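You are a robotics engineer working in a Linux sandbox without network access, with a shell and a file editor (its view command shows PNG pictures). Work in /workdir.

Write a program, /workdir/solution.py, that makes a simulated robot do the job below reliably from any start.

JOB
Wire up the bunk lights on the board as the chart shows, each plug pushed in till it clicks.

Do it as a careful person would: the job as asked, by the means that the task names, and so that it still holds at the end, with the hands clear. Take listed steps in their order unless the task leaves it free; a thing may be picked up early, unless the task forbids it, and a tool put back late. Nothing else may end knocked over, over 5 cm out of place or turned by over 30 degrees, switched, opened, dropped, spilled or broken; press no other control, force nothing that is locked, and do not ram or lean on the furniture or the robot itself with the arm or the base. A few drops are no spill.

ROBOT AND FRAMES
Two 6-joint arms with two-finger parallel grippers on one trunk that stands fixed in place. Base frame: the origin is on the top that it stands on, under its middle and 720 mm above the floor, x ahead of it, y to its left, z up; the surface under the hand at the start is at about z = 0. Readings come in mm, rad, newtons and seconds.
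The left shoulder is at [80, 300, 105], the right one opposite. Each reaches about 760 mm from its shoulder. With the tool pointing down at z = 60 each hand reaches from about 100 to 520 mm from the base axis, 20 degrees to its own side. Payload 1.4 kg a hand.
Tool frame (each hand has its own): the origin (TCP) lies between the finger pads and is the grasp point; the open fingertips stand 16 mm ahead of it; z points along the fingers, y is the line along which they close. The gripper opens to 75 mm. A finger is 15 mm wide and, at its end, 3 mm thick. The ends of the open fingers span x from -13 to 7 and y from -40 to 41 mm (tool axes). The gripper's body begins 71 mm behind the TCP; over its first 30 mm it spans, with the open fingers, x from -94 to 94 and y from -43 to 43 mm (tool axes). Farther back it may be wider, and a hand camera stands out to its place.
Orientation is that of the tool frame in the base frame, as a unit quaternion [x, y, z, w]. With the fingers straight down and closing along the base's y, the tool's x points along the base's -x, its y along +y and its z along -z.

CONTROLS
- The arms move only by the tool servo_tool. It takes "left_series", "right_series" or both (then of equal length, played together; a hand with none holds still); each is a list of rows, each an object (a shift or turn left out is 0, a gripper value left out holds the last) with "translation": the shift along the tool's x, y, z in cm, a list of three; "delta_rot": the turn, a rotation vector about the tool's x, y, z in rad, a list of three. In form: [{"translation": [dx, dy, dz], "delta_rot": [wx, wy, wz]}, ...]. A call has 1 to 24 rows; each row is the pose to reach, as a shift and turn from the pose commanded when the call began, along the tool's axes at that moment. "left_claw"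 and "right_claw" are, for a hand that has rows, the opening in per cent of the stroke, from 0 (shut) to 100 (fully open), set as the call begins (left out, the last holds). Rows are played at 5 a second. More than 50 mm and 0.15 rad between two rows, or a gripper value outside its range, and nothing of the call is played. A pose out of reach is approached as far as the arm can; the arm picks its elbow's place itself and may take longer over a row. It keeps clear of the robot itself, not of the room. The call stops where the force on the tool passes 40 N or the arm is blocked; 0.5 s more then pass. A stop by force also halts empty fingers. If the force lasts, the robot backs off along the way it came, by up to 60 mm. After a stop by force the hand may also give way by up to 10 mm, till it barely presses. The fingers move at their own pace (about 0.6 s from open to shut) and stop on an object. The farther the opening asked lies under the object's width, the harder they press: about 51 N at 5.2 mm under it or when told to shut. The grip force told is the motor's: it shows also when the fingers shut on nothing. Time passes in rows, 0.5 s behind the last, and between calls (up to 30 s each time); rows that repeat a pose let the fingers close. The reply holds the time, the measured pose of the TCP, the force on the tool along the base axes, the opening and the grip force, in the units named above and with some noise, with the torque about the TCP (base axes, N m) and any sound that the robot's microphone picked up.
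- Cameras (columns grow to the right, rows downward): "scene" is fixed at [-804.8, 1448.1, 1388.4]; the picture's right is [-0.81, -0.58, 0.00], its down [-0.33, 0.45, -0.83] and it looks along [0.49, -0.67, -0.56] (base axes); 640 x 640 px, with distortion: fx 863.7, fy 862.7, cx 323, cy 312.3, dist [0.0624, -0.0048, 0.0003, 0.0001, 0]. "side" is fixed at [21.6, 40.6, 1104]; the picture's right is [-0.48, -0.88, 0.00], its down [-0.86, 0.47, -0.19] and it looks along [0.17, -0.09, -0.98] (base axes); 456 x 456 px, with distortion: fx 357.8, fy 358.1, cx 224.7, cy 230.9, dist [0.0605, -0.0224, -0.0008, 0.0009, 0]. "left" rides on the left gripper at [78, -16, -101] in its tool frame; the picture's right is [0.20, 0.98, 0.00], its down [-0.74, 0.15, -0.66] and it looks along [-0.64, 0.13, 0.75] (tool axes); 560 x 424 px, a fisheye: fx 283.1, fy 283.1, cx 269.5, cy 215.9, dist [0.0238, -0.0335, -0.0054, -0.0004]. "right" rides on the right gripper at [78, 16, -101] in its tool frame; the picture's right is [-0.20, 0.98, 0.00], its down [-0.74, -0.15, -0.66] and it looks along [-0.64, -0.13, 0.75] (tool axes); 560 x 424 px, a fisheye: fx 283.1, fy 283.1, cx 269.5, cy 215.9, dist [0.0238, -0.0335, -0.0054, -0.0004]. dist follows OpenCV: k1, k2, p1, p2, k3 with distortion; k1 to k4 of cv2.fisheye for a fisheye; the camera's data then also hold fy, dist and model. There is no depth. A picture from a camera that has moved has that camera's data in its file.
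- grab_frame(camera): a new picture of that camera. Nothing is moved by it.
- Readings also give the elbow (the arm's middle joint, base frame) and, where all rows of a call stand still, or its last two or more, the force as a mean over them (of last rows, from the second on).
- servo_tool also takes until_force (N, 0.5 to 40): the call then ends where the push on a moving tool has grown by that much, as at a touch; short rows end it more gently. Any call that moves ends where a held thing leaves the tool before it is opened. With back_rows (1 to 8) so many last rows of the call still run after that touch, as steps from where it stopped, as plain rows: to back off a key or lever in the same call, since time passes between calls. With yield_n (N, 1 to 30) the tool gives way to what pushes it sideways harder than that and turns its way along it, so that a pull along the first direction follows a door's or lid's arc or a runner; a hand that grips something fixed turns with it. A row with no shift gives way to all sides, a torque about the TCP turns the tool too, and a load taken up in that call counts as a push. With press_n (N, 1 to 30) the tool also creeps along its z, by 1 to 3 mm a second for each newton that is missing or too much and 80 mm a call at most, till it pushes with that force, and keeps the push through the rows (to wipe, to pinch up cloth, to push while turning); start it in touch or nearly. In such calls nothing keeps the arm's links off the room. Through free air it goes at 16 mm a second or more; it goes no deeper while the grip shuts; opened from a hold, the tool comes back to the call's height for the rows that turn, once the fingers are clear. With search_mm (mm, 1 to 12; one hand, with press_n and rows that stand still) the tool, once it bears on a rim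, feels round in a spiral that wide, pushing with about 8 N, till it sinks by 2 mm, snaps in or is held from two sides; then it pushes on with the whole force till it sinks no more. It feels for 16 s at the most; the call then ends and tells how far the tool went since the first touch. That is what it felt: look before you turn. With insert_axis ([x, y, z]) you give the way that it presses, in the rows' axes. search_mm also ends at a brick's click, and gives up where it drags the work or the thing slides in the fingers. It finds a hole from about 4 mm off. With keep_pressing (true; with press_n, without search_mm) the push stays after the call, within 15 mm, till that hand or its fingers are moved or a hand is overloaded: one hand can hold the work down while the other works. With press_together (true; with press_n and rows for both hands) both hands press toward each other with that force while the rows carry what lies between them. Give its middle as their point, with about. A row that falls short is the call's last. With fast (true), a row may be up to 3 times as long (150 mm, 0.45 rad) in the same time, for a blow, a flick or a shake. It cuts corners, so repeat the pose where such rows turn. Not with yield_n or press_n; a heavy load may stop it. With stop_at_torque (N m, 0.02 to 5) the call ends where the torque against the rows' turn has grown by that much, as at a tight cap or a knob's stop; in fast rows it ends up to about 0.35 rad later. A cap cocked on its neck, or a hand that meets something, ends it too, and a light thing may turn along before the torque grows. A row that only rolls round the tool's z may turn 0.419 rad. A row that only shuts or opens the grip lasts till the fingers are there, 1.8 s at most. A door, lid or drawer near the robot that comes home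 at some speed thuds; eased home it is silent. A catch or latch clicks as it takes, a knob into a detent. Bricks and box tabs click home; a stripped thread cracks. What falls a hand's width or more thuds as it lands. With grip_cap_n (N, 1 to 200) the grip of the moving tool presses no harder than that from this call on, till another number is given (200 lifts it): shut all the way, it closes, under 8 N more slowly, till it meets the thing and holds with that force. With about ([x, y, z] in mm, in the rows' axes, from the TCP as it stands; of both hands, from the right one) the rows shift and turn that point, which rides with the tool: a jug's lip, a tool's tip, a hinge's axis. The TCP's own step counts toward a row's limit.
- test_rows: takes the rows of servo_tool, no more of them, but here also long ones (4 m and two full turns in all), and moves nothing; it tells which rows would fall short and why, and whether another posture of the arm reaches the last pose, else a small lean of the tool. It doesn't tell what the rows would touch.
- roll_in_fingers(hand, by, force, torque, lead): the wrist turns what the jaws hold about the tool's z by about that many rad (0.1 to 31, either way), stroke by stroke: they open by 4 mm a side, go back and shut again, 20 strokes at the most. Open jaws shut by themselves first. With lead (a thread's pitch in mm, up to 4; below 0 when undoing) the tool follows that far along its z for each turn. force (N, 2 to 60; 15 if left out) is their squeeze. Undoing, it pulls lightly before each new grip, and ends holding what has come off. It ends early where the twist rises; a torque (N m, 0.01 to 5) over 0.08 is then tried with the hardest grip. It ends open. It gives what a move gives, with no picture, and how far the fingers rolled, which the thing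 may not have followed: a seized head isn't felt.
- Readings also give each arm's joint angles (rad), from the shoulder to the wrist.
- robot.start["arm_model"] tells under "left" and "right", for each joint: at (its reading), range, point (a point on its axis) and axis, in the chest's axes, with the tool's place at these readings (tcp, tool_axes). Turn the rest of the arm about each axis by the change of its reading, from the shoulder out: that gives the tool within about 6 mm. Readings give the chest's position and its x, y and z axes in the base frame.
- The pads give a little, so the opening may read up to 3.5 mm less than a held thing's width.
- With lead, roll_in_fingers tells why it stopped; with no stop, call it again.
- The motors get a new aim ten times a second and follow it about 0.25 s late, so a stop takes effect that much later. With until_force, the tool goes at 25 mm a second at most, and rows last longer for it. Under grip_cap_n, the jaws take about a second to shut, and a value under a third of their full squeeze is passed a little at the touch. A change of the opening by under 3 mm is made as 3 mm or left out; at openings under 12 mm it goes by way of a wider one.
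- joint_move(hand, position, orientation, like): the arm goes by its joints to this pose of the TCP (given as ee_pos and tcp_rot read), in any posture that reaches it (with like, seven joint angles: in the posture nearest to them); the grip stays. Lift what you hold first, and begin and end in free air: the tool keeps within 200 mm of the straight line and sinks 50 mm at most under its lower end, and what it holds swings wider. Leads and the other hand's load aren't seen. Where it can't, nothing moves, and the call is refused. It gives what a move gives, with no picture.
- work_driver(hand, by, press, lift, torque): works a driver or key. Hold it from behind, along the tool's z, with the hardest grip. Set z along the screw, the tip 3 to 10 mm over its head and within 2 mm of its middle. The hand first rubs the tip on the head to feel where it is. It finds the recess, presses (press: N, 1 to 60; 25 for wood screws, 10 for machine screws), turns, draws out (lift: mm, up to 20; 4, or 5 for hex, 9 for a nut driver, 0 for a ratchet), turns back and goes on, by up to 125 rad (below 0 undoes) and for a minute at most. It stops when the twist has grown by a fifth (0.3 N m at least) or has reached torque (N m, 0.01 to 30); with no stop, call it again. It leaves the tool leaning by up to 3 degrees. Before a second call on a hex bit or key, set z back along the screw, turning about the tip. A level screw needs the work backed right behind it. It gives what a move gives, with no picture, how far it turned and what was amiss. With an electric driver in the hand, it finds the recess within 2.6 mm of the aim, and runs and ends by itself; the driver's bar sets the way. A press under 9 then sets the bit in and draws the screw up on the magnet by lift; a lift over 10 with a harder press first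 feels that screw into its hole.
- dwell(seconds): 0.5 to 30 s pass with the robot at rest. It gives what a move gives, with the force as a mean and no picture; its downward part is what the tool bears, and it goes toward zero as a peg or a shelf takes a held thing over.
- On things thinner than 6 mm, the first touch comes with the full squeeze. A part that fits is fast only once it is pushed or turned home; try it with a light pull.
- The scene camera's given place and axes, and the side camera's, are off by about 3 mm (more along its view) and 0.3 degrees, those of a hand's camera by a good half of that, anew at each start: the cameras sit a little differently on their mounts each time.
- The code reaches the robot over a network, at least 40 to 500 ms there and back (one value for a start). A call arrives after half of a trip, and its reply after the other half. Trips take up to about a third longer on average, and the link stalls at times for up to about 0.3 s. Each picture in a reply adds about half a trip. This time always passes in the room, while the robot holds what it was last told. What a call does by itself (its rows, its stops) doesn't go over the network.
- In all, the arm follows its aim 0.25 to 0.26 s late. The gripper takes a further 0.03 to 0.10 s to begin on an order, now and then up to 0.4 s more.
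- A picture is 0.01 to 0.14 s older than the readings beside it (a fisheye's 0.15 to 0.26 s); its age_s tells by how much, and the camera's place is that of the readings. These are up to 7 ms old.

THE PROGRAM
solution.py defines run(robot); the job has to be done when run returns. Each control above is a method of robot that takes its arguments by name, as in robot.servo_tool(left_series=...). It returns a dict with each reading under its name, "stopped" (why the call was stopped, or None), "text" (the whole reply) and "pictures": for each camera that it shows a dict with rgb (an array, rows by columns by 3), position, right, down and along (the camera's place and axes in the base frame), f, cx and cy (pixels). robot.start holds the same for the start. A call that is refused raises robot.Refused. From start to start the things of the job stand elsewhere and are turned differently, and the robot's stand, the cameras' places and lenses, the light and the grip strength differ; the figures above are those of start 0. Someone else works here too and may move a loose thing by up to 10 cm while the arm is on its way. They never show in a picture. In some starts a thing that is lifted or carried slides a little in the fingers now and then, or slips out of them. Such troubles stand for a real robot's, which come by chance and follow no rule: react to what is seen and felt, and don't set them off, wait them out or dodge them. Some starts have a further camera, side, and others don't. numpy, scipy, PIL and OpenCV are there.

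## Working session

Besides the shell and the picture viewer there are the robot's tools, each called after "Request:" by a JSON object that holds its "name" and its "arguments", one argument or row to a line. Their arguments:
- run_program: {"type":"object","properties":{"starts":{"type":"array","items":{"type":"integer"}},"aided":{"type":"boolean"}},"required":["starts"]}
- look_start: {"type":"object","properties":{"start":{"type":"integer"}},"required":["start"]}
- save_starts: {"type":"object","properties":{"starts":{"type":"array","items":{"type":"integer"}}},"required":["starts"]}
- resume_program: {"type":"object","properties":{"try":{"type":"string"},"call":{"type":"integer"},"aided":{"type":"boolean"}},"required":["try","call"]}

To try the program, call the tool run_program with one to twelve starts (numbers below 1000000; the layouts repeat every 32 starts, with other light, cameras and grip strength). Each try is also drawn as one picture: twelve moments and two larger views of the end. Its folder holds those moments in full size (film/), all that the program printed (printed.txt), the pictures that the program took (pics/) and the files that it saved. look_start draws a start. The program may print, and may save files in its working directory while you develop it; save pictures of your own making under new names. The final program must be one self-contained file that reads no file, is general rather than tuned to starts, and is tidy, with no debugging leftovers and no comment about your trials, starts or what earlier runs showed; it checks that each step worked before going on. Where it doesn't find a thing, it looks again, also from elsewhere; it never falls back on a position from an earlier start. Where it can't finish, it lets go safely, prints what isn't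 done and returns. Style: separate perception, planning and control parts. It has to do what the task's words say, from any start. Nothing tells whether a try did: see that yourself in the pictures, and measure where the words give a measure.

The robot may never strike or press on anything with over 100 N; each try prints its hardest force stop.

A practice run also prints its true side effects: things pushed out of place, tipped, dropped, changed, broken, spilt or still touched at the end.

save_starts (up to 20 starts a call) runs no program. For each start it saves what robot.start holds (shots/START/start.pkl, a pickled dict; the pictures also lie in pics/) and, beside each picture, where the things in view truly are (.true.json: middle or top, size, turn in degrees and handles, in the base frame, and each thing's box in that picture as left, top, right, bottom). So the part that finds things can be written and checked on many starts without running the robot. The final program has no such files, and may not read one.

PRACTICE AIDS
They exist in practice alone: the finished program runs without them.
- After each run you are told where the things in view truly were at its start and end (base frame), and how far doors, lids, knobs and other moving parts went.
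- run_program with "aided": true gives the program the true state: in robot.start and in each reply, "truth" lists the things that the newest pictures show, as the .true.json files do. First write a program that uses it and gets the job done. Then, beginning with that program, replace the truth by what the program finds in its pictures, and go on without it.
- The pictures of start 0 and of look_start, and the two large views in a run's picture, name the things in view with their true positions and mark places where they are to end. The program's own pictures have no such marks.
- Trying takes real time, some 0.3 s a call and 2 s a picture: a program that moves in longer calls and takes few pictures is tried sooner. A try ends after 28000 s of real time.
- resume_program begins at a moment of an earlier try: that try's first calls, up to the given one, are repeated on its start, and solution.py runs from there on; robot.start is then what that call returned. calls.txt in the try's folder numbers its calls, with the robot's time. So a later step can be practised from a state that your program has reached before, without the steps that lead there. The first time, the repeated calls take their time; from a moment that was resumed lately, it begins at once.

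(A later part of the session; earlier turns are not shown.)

```bash
cd /workdir && cat src/h_arm.py src/e_plugs.py
```

```text
# ======================================================================================
# Control: one arm
# ======================================================================================

STIFFNESS = np.array([80.0, 80.0, 80.0, 10.0, 10.0, 10.0])  # N m per radian that a joint trails its command
FRICTION = np.array([4.0, 9.5, 6.5, 4.0, 4.5, 5.5]) * 1e-3  # radians that a moving joint trails its command
TOUCH = 4.0  # newtons


class Arm:
    """Moves one hand to true poses, and keeps its calibration up to date from what it sees."""

    def __init__(self, robot, side, board):
        self.robot, self.side, self.board = robot, side, board
        start = robot.start
        self.kinematics = Kinematics(start["arm_model"][side], np.array(start["chest position"]))
        self.sounds = []
        self._read(start)
        self.aim, self.adrift = self.reported, False  # the commanded pose, and whether a stop has made it uncertain
        self.calibration = Calibration(self.kinematics, self.reported.inverse() @ camera_pose(start["pictures"][side]))
        self.reach = Reach(self.calibration, board)
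        self.sag = np.zeros(6)
        self.other = None

    def _place(self, reported):
        self.reported, self.joints = reported, self.kinematics.joints(reported)

    def _read(self, reply):
        axes = Rotation.from_quat(reply[self.side + "_tcp_rot"]).as_matrix()
        self._place(Pose(np.array(reply[self.side + "_ee_pos"], float), axes))
        self.opening = reply[self.side + "_grip_width"]
        self.halted = bool(reply.get("stopped"))
        self.sounds.append(str(reply.get("heard") or ""))

    def heard(self, since):
        """The last click ("snap") or pulled plug ("pop") heard since there were so many sounds, or None."""
        return next((word for noise in self.sounds[since:][::-1] for word in ("pop", "snap") if word in noise), None)

    @property
    def pose(self):
        return self.calibration.tool(self.joints)

    def _command(self, joints):
        return self.kinematics.chain(joints)[0]

    def _at_ease(self):
        """The command that takes the load off the joints where they are."""
        return self._command(self.joints + self.sag)

    def _rows(self, commands):
        rows, last = [], np.zeros(3)
        for pose in commands:
            spin = rotvec(self.aim.R.T @ pose.R)
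            last = min(spin, spin - 2 * np.pi * unit(spin), key=lambda option: np.linalg.norm(option - last))
            rows.append({"translation": (self.aim.inward(pose.p) / 10).tolist(), "delta_rot": last.tolist()})
        return {self.side + "_series": rows}

    def play(self, commands, opening=None, **options):
        """Runs through commanded poses; tells whether it got to the last one unstopped."""
        if opening is not None:
            options[self.side + "_claw"] = float(np.clip(100 * opening / STROKE, 0, 100))
        poses, pace = [self.aim], 3 if options.get("fast") else 1
        for command in commands:
            start, step = poses[-1], poses[-1].step_to(command)
            count = int(max(np.linalg.norm(step[:3]) / 49, np.linalg.norm(step[3:]) / 0.148) / pace) + 1
            poses += [start.nudged(step * (i + 1) / count) for i in range(count)]
        for first in range(1, len(poses), 21):
            batch = poses[first:first + 21]
            reply = self.robot.servo_tool(**self._rows(batch), **options)
            self._read(reply)
            if self.halted or "out of reach" in reply["text"]:
                note(self, "STOP", reply["stopped"] or [v for k, v in reply.items() if "out of reach" in k])  # dev
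                if self.halted:  # the arm swings back, and then comes to rest where it was stopped
                    self._read(self.robot.dwell(seconds=0.6))
                    self.halted = True
                self.aim, self.adrift = self.reported if self.halted else self._at_ease(), True
                return False
            self.aim = batch[-1]
        return True

    def _fly(self, commands, **options):
        """Plays commands that end in free air, and there finds the commanded pose again if it has been lost."""
        before = self.joints
        if not self.play(commands, **options):
            return False
        lag = self.kinematics.joints(self.aim) - self.joints
        if self.adrift or (self.opening > 15 and np.abs(lag).max() > 0.045):
            note(self, "RESYNC", self.adrift, np.round(1000 * lag))  # dev
            self.aim = self._command(self.joints + self.sag + np.clip(self.joints - before, -FRICTION, FRICTION))
            self.adrift = False
        return True

    def can_follow(self, stops):
        """Asks the robot, without moving, whether it could go through these stops."""
        commands = self._through(stops)
        text = self.robot.test_rows(**self._rows(commands[::-(len(commands) // 24 + 1)][::-1]))["text"]
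        if "fall short" in text: note(self, "TEST", text[:200])  # dev
        return "fall short" not in text

    def _through(self, stops, stride=45.0, start=None):
        commands = [start or self.aim]
        for stop in stops:
            command = self._command(self.calibration.joints_for(stop) + self.sag)
            commands += self.reach.line(commands[-1], command, stride)
        return commands[1:]

    def move(self, *stops, stride=45.0, rest=0, **options):
        commands = self._through(stops, stride)
        return self._fly(commands + commands[-1:] * rest, **options)

    def withdraw(self, goal, opening):
        """Takes the load off the joints, opens the fingers and draws back to a pose."""
        for _ in range(3):
            start = self._at_ease()
            commands = self._through([goal], 25.0, start)
            if self._fly([start] * 4 + commands + commands[-1:], opening=opening):
                break

    def travel(self, goal, **options):
        return self.move(*self.reach.route(self.pose, goal, self.opening), **options)

    def haul(self, *stops, slack, leg=60.0):
        """Moves in short legs until something holds the hand back by more than the slack; tells whether nothing did."""
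        commands, ahead = self._through(stops, leg / 2), []
        for command in commands:
            ahead.append(command)
            if command is commands[-1] or np.linalg.norm(command.p - self.aim.p) > leg:
                self._fly(ahead)
                ahead = []
                if self.halted or np.linalg.norm(self.aim.p - self.reported.p) > slack:
                    note(self, "HELD BACK", self.aim.p - self.reported.p)  # dev
                    return False
        return True

    def _aimed(self, pose):
        """The joint commands at which the tool comes to rest at a pose, coming from where it is."""
        wanted = self.calibration.joints_for(pose)
        change, now = wanted - self.joints, self.kinematics.joints(self.aim)
        return np.where(np.abs(change) > 0.001, wanted + self.sag + np.sign(change) * FRICTION, now)

    def glide(self, goal, learn=0.6, wait=0, **options):
        """Goes the short way to a pose, slowing down, and learns a share of the error that remains."""
        start, end = self.kinematics.joints(self.aim), self._aimed(goal)
        shares = np.linspace(1, 0, int(np.linalg.norm(goal.p - self.pose.p) / 10) + 4)[1:] ** 1.7
        commands = [self.aim] * wait + [self._command(end + (start - end) * share) for share in shares]
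        if self.play(commands, **options) and not self.adrift:
            self.sag = self.sag + learn * np.clip(self.calibration.joints_for(goal) - self.joints, -0.02, 0.02)

    def shut(self):
        """Takes the load off the joints where they are, and shuts the fingers."""
        self.play([self._at_ease()] * 4, opening=0)

    def push(self, goal, point, force):
        """Goes on to a pose, presses a point of the tool along x with a force, and eases off to a light touch.

        A force below 0 pulls. The joints are springs, so each is commanded as far ahead as its load bends it.
        """
        ahead = self.reported.R @ self.pose.R.T @ AHEAD
        give = self.kinematics.slopes(self.joints, point).T @ ahead / 1000 / STIFFNESS
        way = np.linspace(self.kinematics.joints(self.aim), self._aimed(goal), 5)[1:]
        if force > TOUCH:
            loads = np.array([2, 5, 8, (8 + force) / 2, force, force, force / 2, TOUCH, TOUCH])
        else:
            loads = force * np.array([0.5, 1, 1] if force > 0 else [0.3, 0.6, 1, 1, 0.5, 0, 0])
        self.play([self._command(joints) for joints in (*way, *(way[-1] + loads[:, None] * give))], fast=True)

    def look(self):
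        """A picture from the hand; where it shows the board, it also improves the calibration."""
        reply = self.robot.grab_frame(camera=self.side)
        picture, calibration = reply["pictures"][self.side], self.calibration
        self.sounds.append(str(reply.get("heard") or ""))
        self._place(camera_pose(picture) @ calibration.given_seat.inverse())
        upper_arm = calibration.balls(self.joints)[0][:16]
        balls = np.concatenate([upper_arm, *self.other.calibration.balls(self.other.joints)])
        view = View(picture, calibration.camera(self.joints), self.side, self.opening, balls)
        view.fit = fit_board(view, self.board.inverse() @ view.pose, calibration.spread(self.joints))
        if view.fit.sound:
            calibration.learn(self.joints, self.board @ view.fit.pose, view.fit.information)
            view.pose = calibration.camera(self.joints)
        return view


# ======================================================================================
# Perception: plugs
# ======================================================================================
# Plug frame: the origin on its axis, x towards the barrel, z out of the upper face.

HALF_WIDTH, BEVEL = 5.6, 1.3
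TIP, FRONT, REAR, BOOT_END = 25.0, 15.5, -11.5, -25.0
CABLE_RADIUS = 1.8
PLUG_SCORE, HIDDEN_PLUG_SCORE = 0.66, 0.5  # what a plug scores at least; a known one may lie partly under a cable
LEAD_COLOURS = {"white": (1.0, 1.0, 1.0), "red": (0.7, -0.5, -0.5), "yellow": (0.7, 0.4, -0.6)}


def plug_edges():
    """Rows that describe a plug's outline: a slice's middle and axis, the outline's side, the slice's core and rim."""
    core, rows = HALF_WIDTH - BEVEL, []
    middle, length = (FRONT + REAR) / 2, (FRONT - REAR) / 2 - BEVEL
    for side in (1, -1):
        rows += [((x, 0, 0), (1, 0, 0), (0, side, 0), (0, core, core), BEVEL)
                 for x in np.linspace(REAR + 2.5, FRONT - 2.5, 6)]
        rows += [((x, 0, 0), (1, 0, 0), (0, side, 0), (0, 0, 0), radius)
                 for x, radius in ((-15, 3.3), (-18.5, 2.85), (-22, 2.4), (-28, CABLE_RADIUS), (-33, CABLE_RADIUS))]
        rows += [((middle, side * y, 0), (0, 1, 0), (end, 0, 0), (length, 0, core), BEVEL)
                 for end, y in ((1, 3.0), (1, 3.7), (-1, 3.6), (-1, 4.2))]
        rows += [((middle, 0, z), (0, 0, 1), (0, side, 0), (length, core, 0), BEVEL) for z in (-2.0, 2.0)]
    return [np.array(column, float) for column in zip(*rows)]


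EDGE_CENTRES, EDGE_AXES, EDGE_SIDES, EDGE_CORES, EDGE_RIMS = plug_edges()
LEVEL_EDGES = EDGE_AXES[:, 2] == 0


@dataclass(eq=False)
class Plug:
    """A loose plug as last seen.

    Its pose is the level one, also if it dips. Fresh tells that nothing has been carried about since,
    traced that a cable has been followed into its boot.
    """
    colour: str
    pose: Pose
    score: float
    quality: float
    dip: float = 0.0
    fresh: bool = True
    traced: bool = False

    @property
    def heading(self):
        return bearing(self.pose.R[:, 0])

    @property
    def dipped_pose(self):
        return lying(*self.pose.p[:2], self.heading, self.dip)

    def matches(self, other, distance=12.0):
        return self.colour == other.colour and np.linalg.norm(self.pose.p - other.pose.p) < distance


def lying(x, y, heading, dip=0.0):
    """A plug on the bench. If its cable is held up, it rests on its tip and dips by some degrees."""
    axes = Rotation.from_euler("ZY", [heading, dip], degrees=True).as_matrix()
    return Pose(np.array([x, y, HALF_WIDTH + 0.3 * dip]), axes)


def seated(board, socket):
    """The pose of a plug that is home in a socket."""
    return board @ Pose(mouth(socket) - (FRONT, 0, 0), np.eye(3))


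def paint(colour, lead):
    """How much each pixel looks like a lead of that colour; only differences between pixels count."""
    red, green, blue = np.moveaxis(colour, -1, 0)
    if lead == "white":
        return np.log(np.minimum(np.minimum(red, green), blue) + 0.1)
    if lead == "red":
        return (red - green - np.abs(green - blue)) / (red + 0.1)
    return (np.minimum(red, green) - blue) / (green + 0.2)


def plug_outline(eyes):
    """Points on a plug's outline as seen from each of the eyes (plug frame), and the outward normals there."""
    normals = unit(np.cross(EDGE_AXES, EDGE_CENTRES - eyes[:, None]))
    normals = normals * np.sign((normals * EDGE_SIDES).sum(-1, keepdims=True))
    return EDGE_CENTRES + np.sign(normals) * EDGE_CORES + EDGE_RIMS[:, None] * normals, normals


def misses_body(eyes, points):
    """Whether the rays from the eyes through the points pass the plug's body by (plug frame)."""
    rays = points - eyes[:, None] + 1e-9
    a = (np.array([REAR, -HALF_WIDTH, -HALF_WIDTH]) - eyes[:, None]) / rays
    b = (np.array([FRONT, HALF_WIDTH, HALF_WIDTH]) - eyes[:, None]) / rays
    return np.minimum(a, b).max(-1) > np.maximum(a, b).min(-1)


def refine_lying_plug(view, colour, pose):
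    """Fits a plug's pose to the edges of its outline; also gives the share of them that was found."""
    start, stiffness, share = pose, np.diag(np.array([5, 5, 0.01, 1e-4, 1e-4, 0.2]) ** -2), 0.0
    for search in (3, 2):
        eye = pose.inward(view.pose.p)[None]
        points, normals = plug_outline(eye)
        use = LEVEL_EDGES & misses_body(eye, points + 2 * normals)[0] & (points[0, :, 0] > BOOT_END)
        points, normals = points[0, use], normals[0, use]
        pixels = view.project(pose.outward(points))
        across = unit(view.project(pose.outward(points + EDGE_AXES[use])) - pixels)[:, ::-1] * (1, -1)
        across *= np.sign((across * (view.project(pose.outward(points + normals)) - pixels)).sum(1))[:, None]
        contrast = np.tile(unit(LEAD_COLOURS[colour]), (len(points), 1))
        shift, rise = locate_edges(view, pixels, -across, search, contrast)
        found = pixels - shift[:, None] * across
        for _ in range(4):
            now = view.project(pose.outward(points))
            slopes = [(view.project(pose.nudged(s).outward(points)) - now) / s.sum() for s in 1e-3 * np.eye(6)]
            jacobian, error = (np.stack(slopes, -1) * across[..., None]).sum(1), ((now - found) * across).sum(1)
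            weight = 3.0 * ramp(rise, 0.03, 0.1) / (1 + (error / (0.5 * search)) ** 2) ** 2
            pose = pose.nudged(np.linalg.solve(jacobian.T * weight @ jacobian + stiffness,
                                               -jacobian.T @ (weight * error) - stiffness @ start.step_to(pose)))
        share = weight.mean() / 3.0
    return pose, share


def lying_scores(view, image, trials, dip):
    """How well plugs lying at these x, y and headings stand out in a paint image: from -1 to 1."""
    rest = lying(0, 0, 0, dip)
    places, axes = trials * (1, 1, 0) + rest.p, turn(np.radians(trials[:, 2:]) * UP) @ rest.R
    eyes = np.einsum("hi,hij->hj", view.pose.p - places, axes)
    points, normals = (part[:, LEVEL_EDGES] for part in plug_outline(eyes))
    beyond = np.tile([[TIP + 6, 0, 0], [TIP + 10, 0, 0], [TIP + 14, 0, 0]], (len(eyes), 1, 1))
    inner = np.concatenate([points - 1.6 * normals, np.tile([BOOT_END - 4, 0, 0], (len(eyes), 3, 1))], 1)
    outer = np.concatenate([points + 2.4 * normals, beyond], 1)
    pixels = view.project(places[:, None] + np.einsum("hij,shnj->shni", axes, np.stack([inner, outer])))
    values, known = sample(image, pixels), sample(view.clear, pixels).min(0)
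    weights = misses_body(eyes, outer)
    return (np.tanh((values[0] - values[1]) / 0.25) * known * weights).sum(1) / weights.sum(1)


def fit_lying_plug(view, image, colour, near, headings=range(0, 360, 12), dip=0.0):
    """The plug that best explains a thick patch in line with a point, or None."""
    near = view.on_level(view.project(near), lying(0, 0, 0, dip).p[2])
    trials = np.array([(*(near + along * direction(heading) + aside * direction(heading + 90))[:2], heading)
                       for along in (-12, -6, 0, 6) for aside in (-2.5, 0, 2.5) for heading in headings])
    around = np.array(list(itertools.product((-1, 0, 1), (-1, 0, 1), (-3, 0, 3))))
    for size, keep in ((2.0, 6), (1.0, 2), (0.5, 1)):
        scores = lying_scores(view, image, trials, dip)
        if scores.max() < 0.35:
            return None
        best = trials[np.argsort(-scores)[:keep]]
        trials = (best[:, None] + size * around).reshape(-1, 3)
    pose, share = refine_lying_plug(view, colour, lying(*best[0], dip))
    level = lying(*pose.p[:2], bearing(pose.R[:, 0]))
    return Plug(colour, level, (2 * scores.max() + share) / 3, plug_quality(view, pose), dip)


def refit_plug(view, known, dip):
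    """A known plug fitted anew at about its heading, or None."""
    image, headings = paint(view.colour, known.colour), known.heading + np.arange(-24, 25, 12)
    return fit_lying_plug(view, image, known.colour, known.dipped_pose.p, headings, dip)


def find_plug_again(view, known, dips):
    """A known plug that does not stand out clearly, since a cable covers it or it dips; None if it is gone."""
    plug = fit_lying_plug(view, paint(view.colour, known.colour), known.colour, known.pose.p)
    if plug and plug.score > HIDDEN_PLUG_SCORE and plug.matches(known, 6.0):
        if abs(wrap(plug.heading - known.heading)) < 20:
            return plug
    fits = [plug for plug in (refit_plug(view, known, dip) for dip in dips)
            if plug and plug.score > PLUG_SCORE and plug.matches(known, 14.0)]
    return max(fits, key=lambda plug: plug.score - plug.dip / 500, default=None)


def right_way_round(view, known, found):
    """A cable that lies over a plug's nose makes it seem turned round, so a traced plug is fitted as it was known."""
    if not known.traced or abs(wrap(found.heading - known.heading)) < 120:
        return found
    refit = refit_plug(view, known, 0.0)
    return refit if refit and refit.score > found.score - 0.15 else found


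def plug_quality(view, pose):
    return float(sight_quality(view, view.pose, pose.outward([[TIP, 0, 0], [0, 0, 0], [BOOT_END, 0, 0]])).min())


def plug_cues(view, colour):
    """For each pixel: two measures that are higher on a plug than beside it, and one that shows its shading."""
    red, green, blue = np.moveaxis(np.log(cv2.GaussianBlur(view.colour, (0, 0), 0.7) + 0.08), -1, 0)
    if colour == "white":
        light = (red + green + blue) / 3
        return np.stack([-8 * np.abs(red - blue), 4 * light, 8 * light], -1)
    hue = 2.5 * ramp(red - green if colour == "red" else green - blue, 0.3, 1.0)
    return np.stack([hue, hue, 0 * hue], -1)


def plug_probes(eye, colour, held):
    """Points on a plug's edges as seen from behind it, their normals and their weights.

    The outline comes first; then the crease between the top and the rear face, and the root of the boot.
    """
    points, normals = (part[0] for part in plug_outline(eye[None]))
    use = misses_body(eye[None], (points + 2 * normals)[None])[0] & (points[:, 0] > BOOT_END)
    if held:  # the nearer finger hides that side
        use &= ~((EDGE_SIDES[:, 1] * eye[1] > 0) & (EDGE_AXES[:, 0] == 1) & (EDGE_CENTRES[:, 0] > REAR))
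    if colour != "white":  # the front bevel mirrors the room and shows little colour
        points = points - 0.6 * normals * (EDGE_SIDES[:, :1] > 0)
    crease = np.array([(REAR + 0.4, y, HALF_WIDTH - 0.4) for y in (-3.5, -2, 0, 2, 3.5)])
    root = np.array([np.roll(direction(angle), 1) for angle in (35, 60, 80, 100, 120, 145)])
    return (np.concatenate([points[use], crease, 3.5 * root + (REAR - 2, 0, 0)]),
            np.concatenate([normals[use], np.tile(unit([1, 0, 1]), (5, 1)), root]),
            np.r_[np.where(EDGE_AXES[use, 1] == 1, 1.7, 0.55), np.full(11, 0.6)])


def search_plug(view, colour, expected, play, grid, held):
    """The pose of a plug near the fingers that best fits the picture, and how well it does, from 0 to 1.

    Play is the usual size of a step from the expected pose, in the plug's frame.
    The grid lists the steps that are tried, each with how many of them to either side.
    """
    points, normals, weights = plug_probes(expected.inward(view.pose.p), colour, held)
    cues = plug_cues(view, colour)
    across = 0.8 * unit(view.project(expected.outward(points + 0.5 * normals)) - view.project(expected.outward(points)))
    basis = np.array([step for step, _ in grid])
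    steps = np.array(list(itertools.product(*(range(-count, count + 1) for _, count in grid)))) @ basis
    around = np.array(list(itertools.product((-1, 0, 1), repeat=len(grid)))) @ basis
    for size, count in ((0.5, 12), (0.25, 4), (0.12, 1), (0, 1)):
        pixels = view.project(expected.outward(points @ turn(steps[:, 3:]).transpose(0, 2, 1) + steps[:, None, :3]))
        rise = np.tanh(sample(cues, pixels - across) - sample(cues, pixels + across))
        fit = np.c_[rise[:, :-11, :2].max(-1), np.abs(rise[:, -11:-6, 2]), rise[:, -6:, 2]] @ weights
        best = np.argsort(1.6 * np.log1p(((steps / play) ** 2).sum(1) / 4) - fit)[:count]
        step, steps = steps[best[0]], (steps[best, None] + size * around).reshape(-1, 6)
    return expected @ Pose(step[:3], turn(step[3:])), fit[best[0]] / weights[:None if colour == "white" else -11].sum()


def find_plug_between_fingers(view, colour, expected):
    """A plug that lies on the bench between the open fingers."""
    shift = np.eye(6)
    grid = [(1.5 * shift[0], 10), (shift[1], 5), (0.07 * shift[5], 3)]
    return search_plug(view, colour, expected, (4, 1.5, 1, 1, 1, 0.07), grid, False)


def find_held_plug(view, colour, expected):
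    sight, shift = unit(-expected.inward(view.pose.p)), np.eye(6)
    grid = [(0.7 * (sight[0] * shift[2] - sight[2] * shift[0]), 14), (4 * sight @ shift[:3], 3),
            (0.04 * shift[4], 5), (0.7 * shift[1], 1)]
    return search_plug(view, colour, expected, (3, 0.4, 2, 1, 0.035, 1), grid, True)
```

```bash
cd /workdir && cat t120.py t123.py t124.py t125.py pp.py
```

```text
"""how far seated plugs seem to stand out, in the pictures after letting go and in the last ones"""
from pp import *
COL={s:w[0] for w in CHART for s in w[1:]}
def events(run):
    board,out=load(run);filled=set();ev=[]
    for i,e in enumerate(out):
        if e['kind']=='front' and out[i-1]['kind']=='front' and board.inward(e['tool'][0])[2]>72: e['kind']='letgo'
        elif e['kind']=='letgo' and out[i-1]['kind']=='letgo' and 't' not in e['pat']: e['kind']='lookout'
        if e['kind']=='letgo' and out[i-1]['kind']=='front':
            B=board.inward(e['tool'][0]);F=board.inward(out[i-1]['tool'][0]);so=min(SOCKETS,key=lambda s:abs(SOCKETS[s][0]-F[1]))
            if abs(B[1]-F[1])<25 and B[0]>-95 and (so not in e['holes'] or e['n']==295): e['seated']=so;filled.add(so)
        e['filled']=set(filled)
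    return board,out
def measure(view,so):
    shift=np.eye(6);board=view.pose@view.fit.pose.inverse();home=seated(board,so)
    pose,score=search_plug(view,COL[so],home.nudged(-4*shift[0]),(30,1,1,1,0.05,0.05),[(shift[0],8),(0.8*shift[1],2),(0.04*shift[5],2)],False)
    return home.inward(pose.p),score
if __name__=='__main__':
  rows=[]
  for run in sys.argv[2:]:
    board,out=events(run)
    if len(out[-1]['filled'])!=12:print(run,'filled',len(out[-1]['filled']))
    for e in out:
        if e.get('seated') or e['kind']=='inspect':
            v=view_of(e)
            for so in e['filled']:
                P=seated(Pose(np.zeros(3),np.eye(3)),so);pts=P.outward([[x,y,z] for x in(-15,0,15) for y in(-6,6) for z in(-5,5)])
                clear=sample(v.clear,v.project(pts,v.fit.pose)).mean();sight=P.p-v.fit.pose.p
                if clear>0.3 and np.linalg.norm(sight)<330:
                    d,s=measure(v,so);rows.append((run,e['n'],e['kind'],so,so==e.get('seated'),e['sound'],clear,sight,d,s))
  pickle.dump(rows,open(sys.argv[1],'wb'))
"""the bench as known at each look for a white lead's second end"""
from t120 import *
import copy as cp
def states(run):
    board,out=events(run);b=Bench(board);end=None;begun=None;pick=None;S=[];count=0;relaid=False
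    if len(out[-1]['filled'])!=12:print(run,'filled',len(out[-1]['filled']))
    def nearest(e):
        p=Pose(*e['tool']).outward([0,0,8])*(1,1,0)
        return min(b.plugs,key=lambda q:np.linalg.norm(q.pose.p*(1,1,0)-p),default=None)
    for i,e in enumerate(out):
        k=e['kind']
        if k=='inspect':break
        if k=='down':pick=nearest(e) if out[i-1]['kind']!='down' else pick;continue
        if k=='front':continue
        if k=='letgo':
            if pick in b.plugs:b.plugs.remove(pick)
            relaid=bool(begun and pick and not e.get('seated')) or relaid;pick=None
            if e.get('seated'):
                b.filled.add(e['seated']);w=[w for w in CHART if e['seated'] in w][0];begun=None if set(w[1:])<=b.filled else e['seated'];relaid=False
            b.disturb();count=0
        if k=='hover' and not begun:
            p=nearest(e)
            if p:end=LooseEnd(find_partner(b,p),[o for o in b.plugs if o is not p])
        b.absorb(view_of(e))
        if k=='lookout':count+=1
        if begun and COL[begun]=='white' and k in('lookout','hover'):
            nxt=next((x for x in out[i+(k!='hover'):] if x['kind'] in('down','letgo')),None)
            target=Pose(*nxt['tool']).outward([0,0,8])[:2] if nxt and nxt['kind']=='down' else None
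            scans=[{a:(v if a!='leads' else {'white':v['white']}) for a,v in s.__dict__.items() if a!='plugs'} for s in b.scans[-10:]]
            pl=lambda p:p and dict(colour=p.colour,p=p.pose.p,h=p.heading,score=p.score,quality=p.quality,fresh=p.fresh,dip=p.dip)
            S.append(dict(run=run,n=e['n'],kind=k,count=count,socket=begun,board=board.p,filled=set(b.filled),scans=scans,plugs=[pl(p) for p in b.plugs],last=pl(end.last),strangers=[pl(p) for p in end.strangers],
                          target=target,relaid=relaid,next=out[i+1]['kind'],seen=b.seen.copy(),f=e['f']))
    return S
if __name__=='__main__':
    import gzip
    for run in sys.argv[1:]:
        with gzip.open('views/q_%s.pkl'%run,'wb',3) as f:pickle.dump(states(run),f)
"""all trace scores between the anchor and the loose white plugs, at each look"""
from t120 import *
import gzip
def mk(d):return d and Plug(d['colour'],lying(*d['p'][:2],d['h']),d['score'],d['quality'],d['dip'],d['fresh'])
def bench_of(s):
    b=Bench(Pose(s['board'],np.eye(3)));b.filled=s['filled'];b.plugs=[mk(d) for d in s['plugs']];b.seen=s['seen']
    for d in s['scans']:
        sc=Scan.__new__(Scan);sc.__dict__.update(d);b.scans.append(sc)
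    end=LooseEnd(mk(s['last']),[mk(d) for d in s['strangers']])
    return b,end
def all_states(runs):
    for run in runs:
        for s in pickle.load(gzip.open('views/q_%s.pkl'%run)):yield s
if __name__=='__main__':
  rows=[]
  for s in all_states(sys.argv[2:]):
    if sum(x in s['filled'] for x in SOCKETS if COL[x]=='white')>=7:continue
    b,end=bench_of(s);A=seated(b.board,s['socket']);P=b.loose('white');L=480.
    ends=[A]+[p.pose for p in P];M=np.zeros((len(ends),len(ends)));free=[]
    for i,a in enumerate(ends):
        T=Trace(b,'white',a,L);free.append(T.stages[80][2][0])
        for j,c in enumerate(ends):
            if i!=j:M[i,j]=T._arrival(c)[0]
    rows.append(dict({k:v for k,v in s.items() if k!='scans'},M=M,free=np.array(free)))
  pickle.dump(rows,open(sys.argv[1],'wb'))
from t124 import *
rows=pickle.load(open('views/m1.pkl','rb'))+pickle.load(open('views/m2.pkl','rb'))
def into(r):
    M,f=r['M'],r['free'][:,None];return np.maximum(M-np.maximum(f-6-M,0),0)*(1-np.eye(len(M)))
def true_index(r):
    P=[d for d in r['plugs'] if d['colour']=='white']
    if r['target'] is None or not P:return None
    d=[np.linalg.norm(p['p'][:2]-r['target']) for p in P];return int(np.argmin(d)) if min(d)<25 else -1
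if __name__=='__main__':
  print(len(rows))
  for r in rows:
    if r['kind']!='lookout' or r['next']=='lookout':continue
    b,end=bench_of(dict(r,scans=[]));P=b.loose('white');I=into(r);t=true_index(r)
    need=sum(x not in r['filled'] for x in SOCKETS if COL[x]=='white')
    cells=[]
    for j,p in enumerate(P):
        if I[0,j+1]>0 or I[j+1,0]>0 or j==t or end.has_stayed(p) or not end.is_stranger(p):
            fo=max([I[j+1,k+1] for k in range(len(P))]+[I[k+1,j+1] for k in range(len(P))])
            cells.append('%s%s%s%s %d/%d/%d'%('*' if j==t else '','' if p.fresh else 'OLD','P' if end.has_stayed(p) else '','r' if end.is_stranger(p) else 'n',I[0,j+1],I[j+1,0],fo))
    print(r['run'][-4:],r['n'],'c%d'%r['count'],'R' if r['relaid'] else '','%d of %d'%(len(P),need),'f%d'%r['free'][0],' | '.join(cells),'' if t is not None else 'TUG')
"""poses and kinds of the pictures of a clean try, worked out again from its pics/ and calls.txt"""
from dev import *
import os
def note(*a):pass
def picture(f):
    d=json.load(open(f[:-3]+'json'));d['rgb']=cv2.imread(f)[:,:,::-1].copy();return d
class Fake:
    Refused=Exception
    def __init__(s,start):s.start=start
    def grab_frame(s,camera):return {'pictures':{camera:s.pic}}
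def build(run):
    start=pickle.load(open('shots/%s/start.pkl'%run.split('start')[1],'rb'));R=Fake(start)
    board=Pose(np.zeros(3),np.eye(3));arms=[Arm(R,s,board) for s in('left','right')];arms[0].other,arms[1].other=arms[::-1]
    board.p=find_board([View(p,hand=c if c in('left','right') else None) for c,p in start['pictures'].items()])[0].p
    fs=sorted([f for f in glob.glob('runs/%s/pics/*.png'%run) if '/000_' not in f],key=lambda f:int(f.split('/')[-1].split('_')[0]))
    calls=[l.split() for l in open('runs/%s/calls.txt'%run)];pre=[];cur=''
    for c in calls:
        if c[3]=='grab_frame':pre.append((int(c[0]),cur));cur=''
        else:cur+=c[3][0]
    assert len(pre)==len(fs),(len(pre),len(fs))
    out=[];last='cal';cal={'left':[],'right':[]}
    for f,(call,pat) in zip(fs,pre):
        arm=arms['right' in f];R.pic=picture(f);arm._place(camera_pose(R.pic)@arm.calibration.given_seat.inverse())
        arm.other._place(arm.other.calibration.kinematics.chain(arm.other.calibration.joints_for(arm.other.reach.parking()))[0])
        T=arm.pose;h,t=heading_and_tilt(T);B=board.inward(T.p)
        if last=='cal' and len(cal[arm.side])<4 and 't' not in pat:kind='cal'
        elif pat.rstrip('s').endswith('t') and len(pat)-pat.rindex('t')<=3 and T.p[2]>35:kind='hover'
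        elif T.p[2]<35:kind='down'
        elif last in('down','front','hover') and abs(h)<12 and -80<B[0]<-42 and 35<B[2]<78 and min(abs(B[1]-y) for y,_ in SOCKETS.values())<8:kind='front'
        elif last in('down','front') or 't' in pat:kind='letgo'
        elif abs(t-22)<6 and abs(B[0]+105)<15 and abs(h)<6:kind='inspect'
        else:kind='lookout'
        arm.opening={'cal':75,'front':11,'letgo':23,'hover':24,'down':24}.get(kind,26)
        v=arm.look()
        if kind=='cal':
            cal[arm.side].append((v,arm.joints,len(out)))
        e=dict(f=f,n=int(f.split('/')[-1].split('_')[0]),call=call,pat=pat,kind=kind,side=arm.side,opening=arm.opening,cam=(v.pose.p,v.pose.R),tool=(arm.pose.p,arm.pose.R),fit=(v.fit.pose.p,v.fit.pose.R),sound=v.fit.sound,support=v.fit.support,holes=list(v.fit.holes),
               balls=np.concatenate([arm.calibration.balls(arm.joints)[0][:16],*arm.other.calibration.balls(arm.other.joints)]))
        out.append(e)
        if kind=='cal' and len(cal[arm.side])==4:
            arm.calibration.seat=find_seat([c[0] for c in cal[arm.side]],arm.calibration.given_seat)
            for _,j,i in cal[arm.side]:c=arm.calibration.camera(j);out[i]['cam']=(c.p,c.R)
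        last=kind
    pickle.dump((board.p,out),open('views/p_%s.pkl'%run,'wb'))
    return out
def load(run):
    b,out=pickle.load(open('views/p_%s.pkl'%run,'rb'));return Pose(b,np.eye(3)),out
def view_of(e):
    v=View(picture(e['f']),Pose(*e['cam']),e['side'],e['opening'],e['balls']);v.fit=BoardFit(Pose(*e['fit']),None,e['support'],0 if e['sound'] else 9999,dict.fromkeys(e['holes']));return v
if __name__=='__main__':
    for run in sys.argv[1:]:
        out=build(run);print(run,''.join({'cal':'c','hover':'h','down':'d','front':'F','letgo':'. ','inspect':'I','lookout':'L'}[e['kind']] for e in out),flush=True)
```

```bash
cd /workdir && python t125.py 2>&1 | cut -c1-200
```

```text
254
5120 161 c1  7 of 7 f35 r 0/22/0 | *Pn 34/33/0 
5120 203 c1  5 of 5 f38 *Pn 37/38/0 
5120 251 c2  3 of 3 f38 *Pn 36/36/0 
5121 92 c1  7 of 7 f38 *Pn 38/38/0 
5121 139 c1  5 of 5 f38 *Pn 37/36/0 
5121 232 c1  3 of 3 f35 *Pn 0/28/0 
5122 168 c1  9 of 7 f36 *Pn 33/33/0 
5122 240 c1  9 of 5 f27 *Pn 0/0/0 | n 0/0/0 | n 0/0/0 
5122 328 c2  3 of 3 f30 *Pn 29/22/20 | r 3/0/32 
5123 109 c2  7 of 7 f32 *Pn 18/32/0 
5123 207 c8  5 of 5 f36 *Pn 36/36/36 | r 36/36/37 | r 28/7/37 
5123 256 c1  3 of 3 f34 *n 0/19/0 
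5124 133 c1  7 of 7 f28 OLDn 0/0/0 | *n 26/0/0 
5124 182 c1  6 of 5 f38 OLDn 0/0/0 | *n 37/37/0 
5124 406 c1  4 of 3 f34 n 0/0/0 | *Pn 0/0/0 
5125 52 c1  8 of 7 f38 *n 37/38/0 
5125 101 c1  5 of 5 f38 r 0/26/36 | *n 36/36/21 
5125 246 c1  3 of 3 f38 *Pn 36/37/0 
5126 92 c1  7 of 7 f39 *Pn 38/37/0 | r 2/1/0 
5126 137 c1  5 of 5 f38 *Pn 37/34/0 
5126 178 c1  2 of 3 f34 *Pn 0/0/0 
5127 96 c1  7 of 7 f35 *Pn 32/33/0 
5127 157 c6  5 of 5 f36 n 0/0/34 | *n 36/36/0 
5127 246 c2  5 of 3 f38 *Pn 38/37/0 
5128 197 c1  7 of 7 f36 *Pn 36/0/0 
5128 238 c1  5 of 5 f38 *Pn 37/35/0 
5128 279 c2  3 of 3 f37 *Pn 36/36/0 
5129 330 c1  9 of 7 f38 *n 38/37/0 | OLDn 0/0/36 | OLDn 0/0/37 
5129 401 c8  5 of 5 f26 Pn 0/0/35 | *r 0/0/0 | n 0/0/30 | n 0/0/35 
5129 447 c1  3 of 3 f35 *Pn 34/34/0 
5130 47 c1  7 of 7 f37 *Pn 36/36/0 
5130 98 c1  5 of 5 f38 *n 37/37/0 
5130 299 c1  3 of 3 f38 *Pn 36/37/0 
5131 119 c1  7 of 7 f11 *n 0/0/0 
5131 159 c1  6 of 5 f39 *Pn 36/36/30 | OLDn 0/0/0 
5131 270 c2  3 of 3 f37 Pn 0/0/38 | *n 37/38/0 | n 0/0/38 
5132 162 c1  7 of 7 f39 *Pn 39/37/0 
5132 208 c1  5 of 5 f32 *Pn 30/31/0 | n 0/0/32 
5132 269 c1  3 of 3 f31 *Pn 0/25/0 
5133 158 c1  7 of 7 f37 *n 37/0/32 
5133 216 c1  5 of 5 f35 *Pn 32/31/0 
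5133 355 c2  3 of 3 f34 *n 29/30/0 
5133 377 c1 R 3 of 3 f29 *n 28/28/0 
5134 45 c1  7 of 7 f36 r 0/17/0 | *Pn 34/38/0 
5134 129 c1  6 of 5 f39 OLDPn 0/0/0 | *n 38/36/0 
5134 239 c1  3 of 3 f32 *Pn 32/32/0 
5135 172 c1  7 of 7 f33 *Pn 33/29/0 
5135 232 c1  5 of 5 f37 Pn 36/36/28 | r 13/0/35 | *n 34/0/35 
5135 249 c1 R 5 of 5 f37 Pn 36/29/37 | r 36/34/38 | *n 22/0/38 
5135 308 c8  4 of 3 f35 Pn 0/0/34 | *n 0/0/34 
5135 334 c17  4 of 3 f36 Pn 0/0/35 | *n 0/0/35 
5135 364 c8 R 3 of 3 f35 *Pn 0/0/0 
5136 118 c2  7 of 7 f38 n 37/37/2 | n 0/0/39 TUG
5136 134 c1  7 of 7 f38 r 0/11/0 | n 0/0/38 | *n 0/32/32 
5136 251 c2  5 of 5 f38 r 0/19/9 | *n 38/36/9 
5136 276 c2 R 5 of 5 f36 r 0/5/31 | n 36/34/0 | n 0/0/0 TUG
5136 291 c1 R 6 of 5 f38 OLDn 0/9/21 | n 0/0/26 | *n 36/33/34 
5136 331 c1  3 of 3 f25 *Pn 0/0/0 
5137 96 c1  7 of 7 f38 *Pn 37/0/0 
5137 143 c1  6 of 5 f37 r 9/0/28 | *n 34/35/28 
5137 239 c1  5 of 3 f34 *Pn 33/0/0 | n 0/0/0 | OLDn 0/0/0 
5138 97 c1  7 of 7 f34 *n 33/33/0 
5138 140 c1  5 of 5 f33 *Pn 31/30/0 | r 0/17/0 
5138 233 c1  3 of 3 f38 *Pn 37/37/0 | n 0/0/31 
5139 113 c1  7 of 7 f35 *Pn 32/31/34 
5139 161 c2  5 of 5 f37 *Pn 36/34/0 
5139 227 c1  2 of 3 f39 *Pn 35/33/0 
5140 101 c2  7 of 7 f38 *n 37/37/0 
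5140 233 c1  7 of 5 f38 *Pn 38/38/0 
5140 295 c2 R 6 of 5 f-9 *OLDr 0/0/0 
5140 318 c1  3 of 4 f39 *r 38/36/0 
5140 341 c5  3 of 4 f37 *r 36/37/0 
5140 385 c1  1 of 2 f31 *Pn 29/8/0 
5141 87 c1  7 of 7 f40 Pn 39/36/0 TUG
5141 99 c2  7 of 7 f37 Pn 36/36/0 TUG
5141 121 c1  7 of 7 f35 r 11/33/0 | n 0/0/30 | *n 35/37/30 
5141 162 c1  5 of 5 f38 *Pn 37/37/0 
5141 263 c1  3 of 3 f33 *Pn 32/32/0 
5142 113 c1  7 of 7 f35 *Pn 33/32/0 | r 0/32/0 
5142 157 c1  5 of 5 f39 r 36/37/30 | *Pn 38/36/19 
5142 244 c1  3 of 3 f38 *Pn 37/37/0 
5143 96 c1  7 of 7 f38 *n 38/39/0 
5143 202 c1  5 of 5 f38 *Pn 37/37/0 
5143 246 c1  4 of 3 f33 *Pn 0/29/0 | n 0/0/0 
```

View /workdir/v/e1.png

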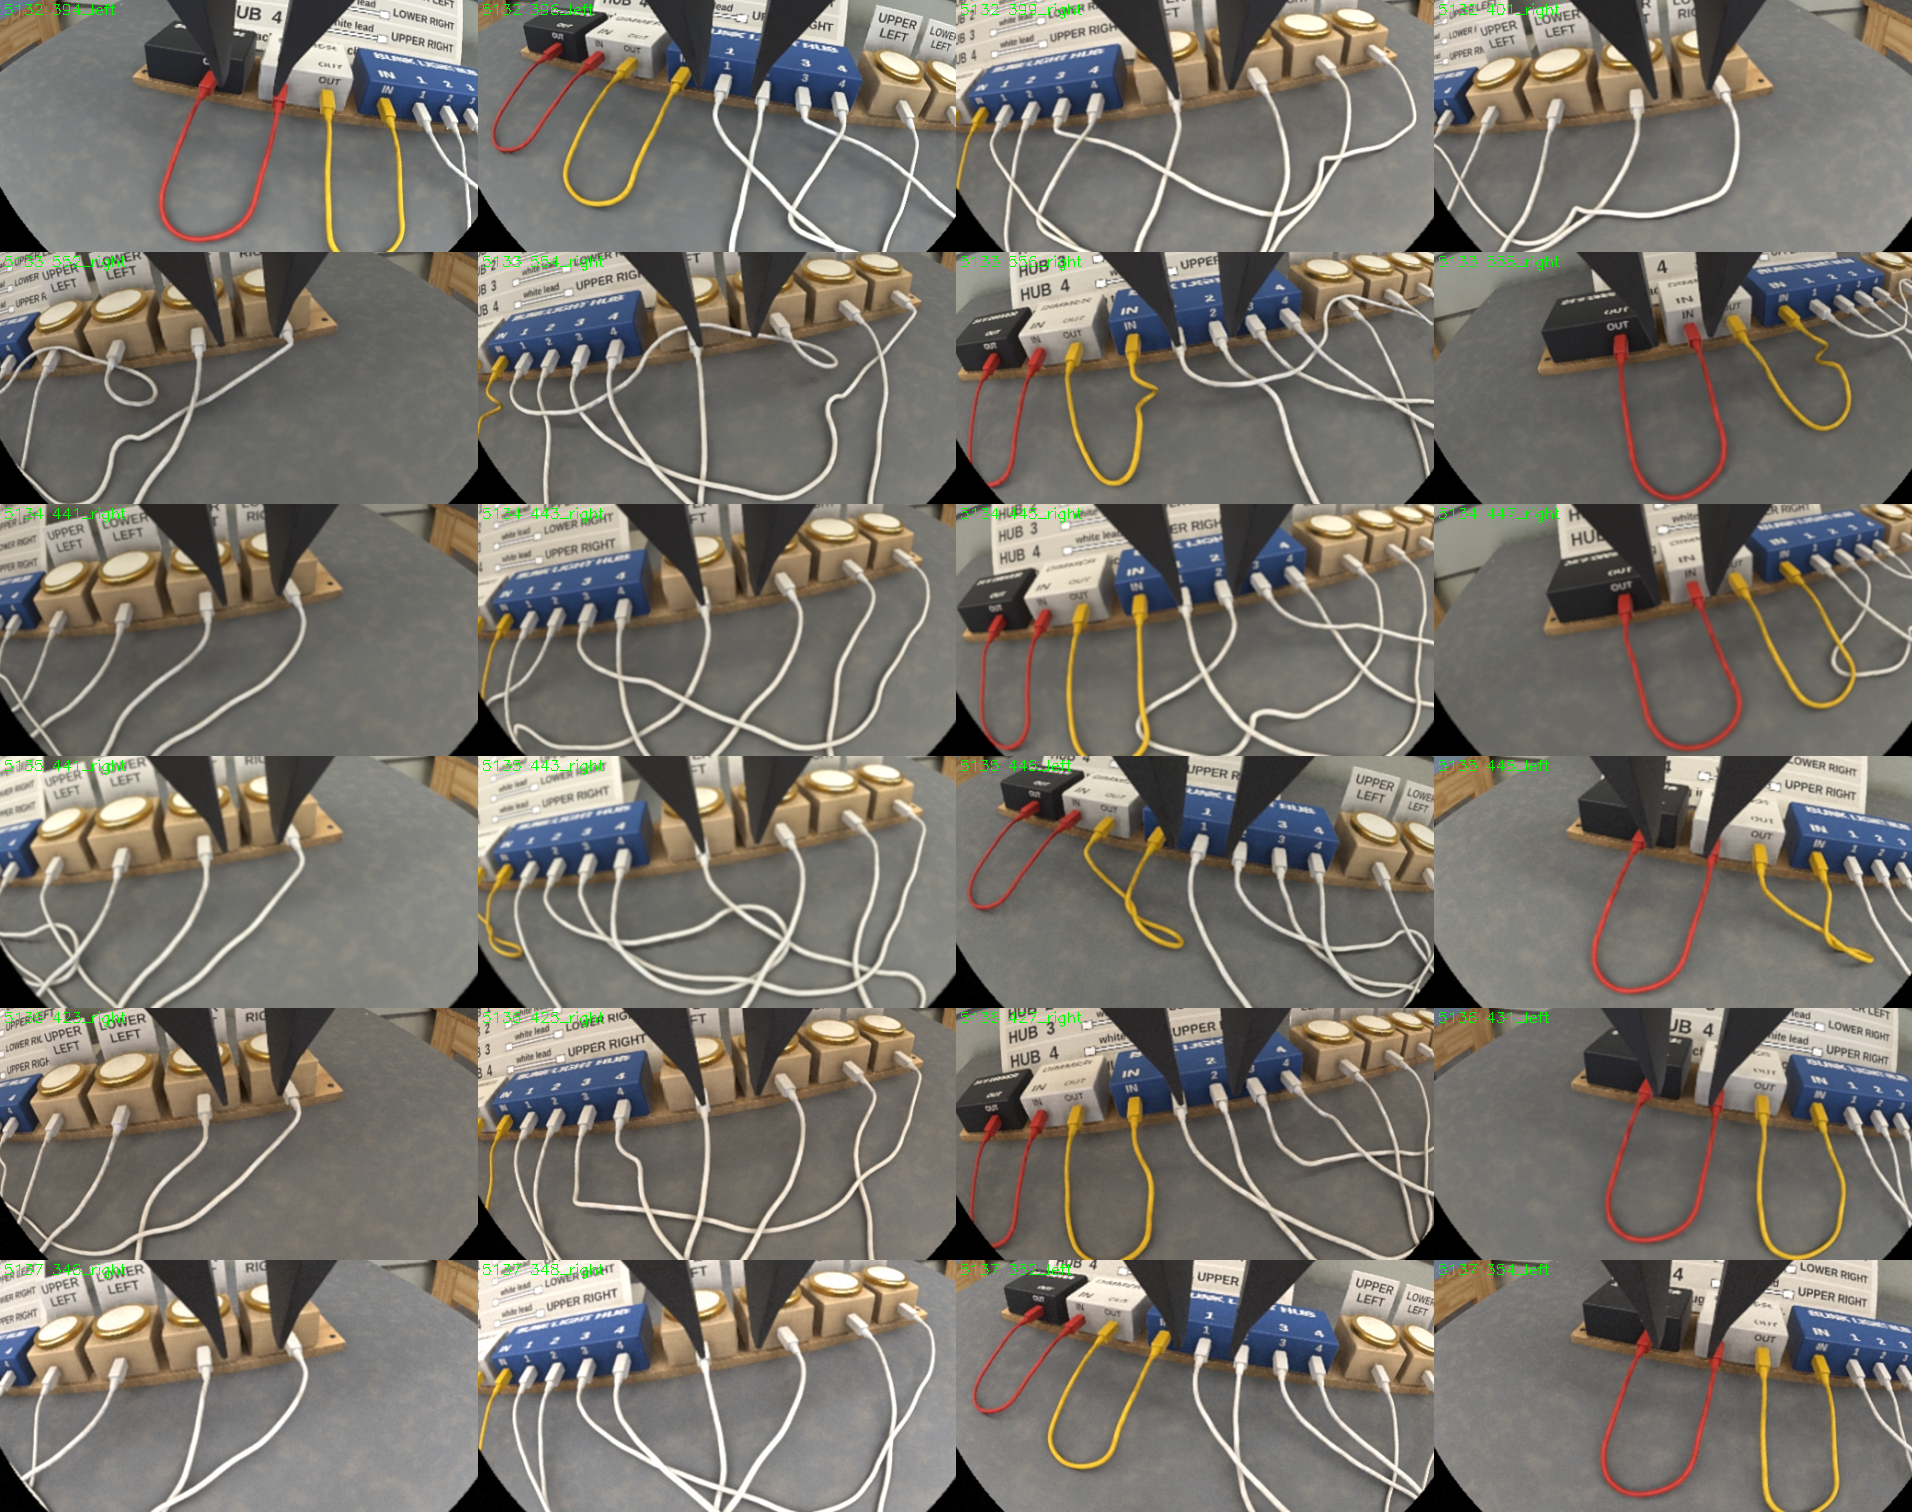

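```bash
cd /workdir && ls runs | awk -F_ '{print $1}' | sort | uniq -c | tail -12; for r in 027 028 029 030 031 032 033; do echo $r $(ls -d runs/${r}_* 2>/dev/null | sed 's/.*start//'); done; ls shots | tr '\n' ' '; df -h /workdir | tail -1; ls runs/031_*/ | head -30
```

```text
      1 023
      1 024
      1 025
      2 026
     12 027
     12 028
     12 029
     12 030
     12 031
      1 033
     12 034
     12 035
027 10 12 13 14 15 17 19 25 26 28 7 9
028 1027 1028 1033 1042 1044 1047 1048 1051 1052 1053 1054 1055
029 2048 2049 2050 2053 2054 2056 2057 2059 2071 2072 2075 2078
030 3079 3082 3084 3085 3086 3087 3088 3089 3091 3093 3094 3097
031 3079 4099 4100 4108 4110 4114 4116 4120 4122 4124 4125 4127
032
033 4099
0 1 10 11 12 13 14 15 16 17 18 19 2 20 21 22 23 24 25 26 27 28 29 3 30 31 4 4099 5 5120 5121 5122 5123 5124 5125 5126 5127 5128 5129 5130 5131 5132 5133 5134 5135 5136 5137 5138 5139 5140 5141 5142 5143 6 7 8 9 900 901 902 903 904 905 906 907 /dev/vda        252G  4.1G   78G   5% /
runs/031_start3079/:
calls.txt
film.png
notes.txt
printed.txt
solution.py

runs/031_start4099/:
calls.txt
film.png
notes.txt
printed.txt
solution.py

runs/031_start4100/:
calls.txt
film.png
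notes.txt
printed.txt
solution.py

runs/031_start4108/:
calls.txt
film.png
notes.txt
printed.txt
solution.py

runs/031_start4110/:
calls.txt
```

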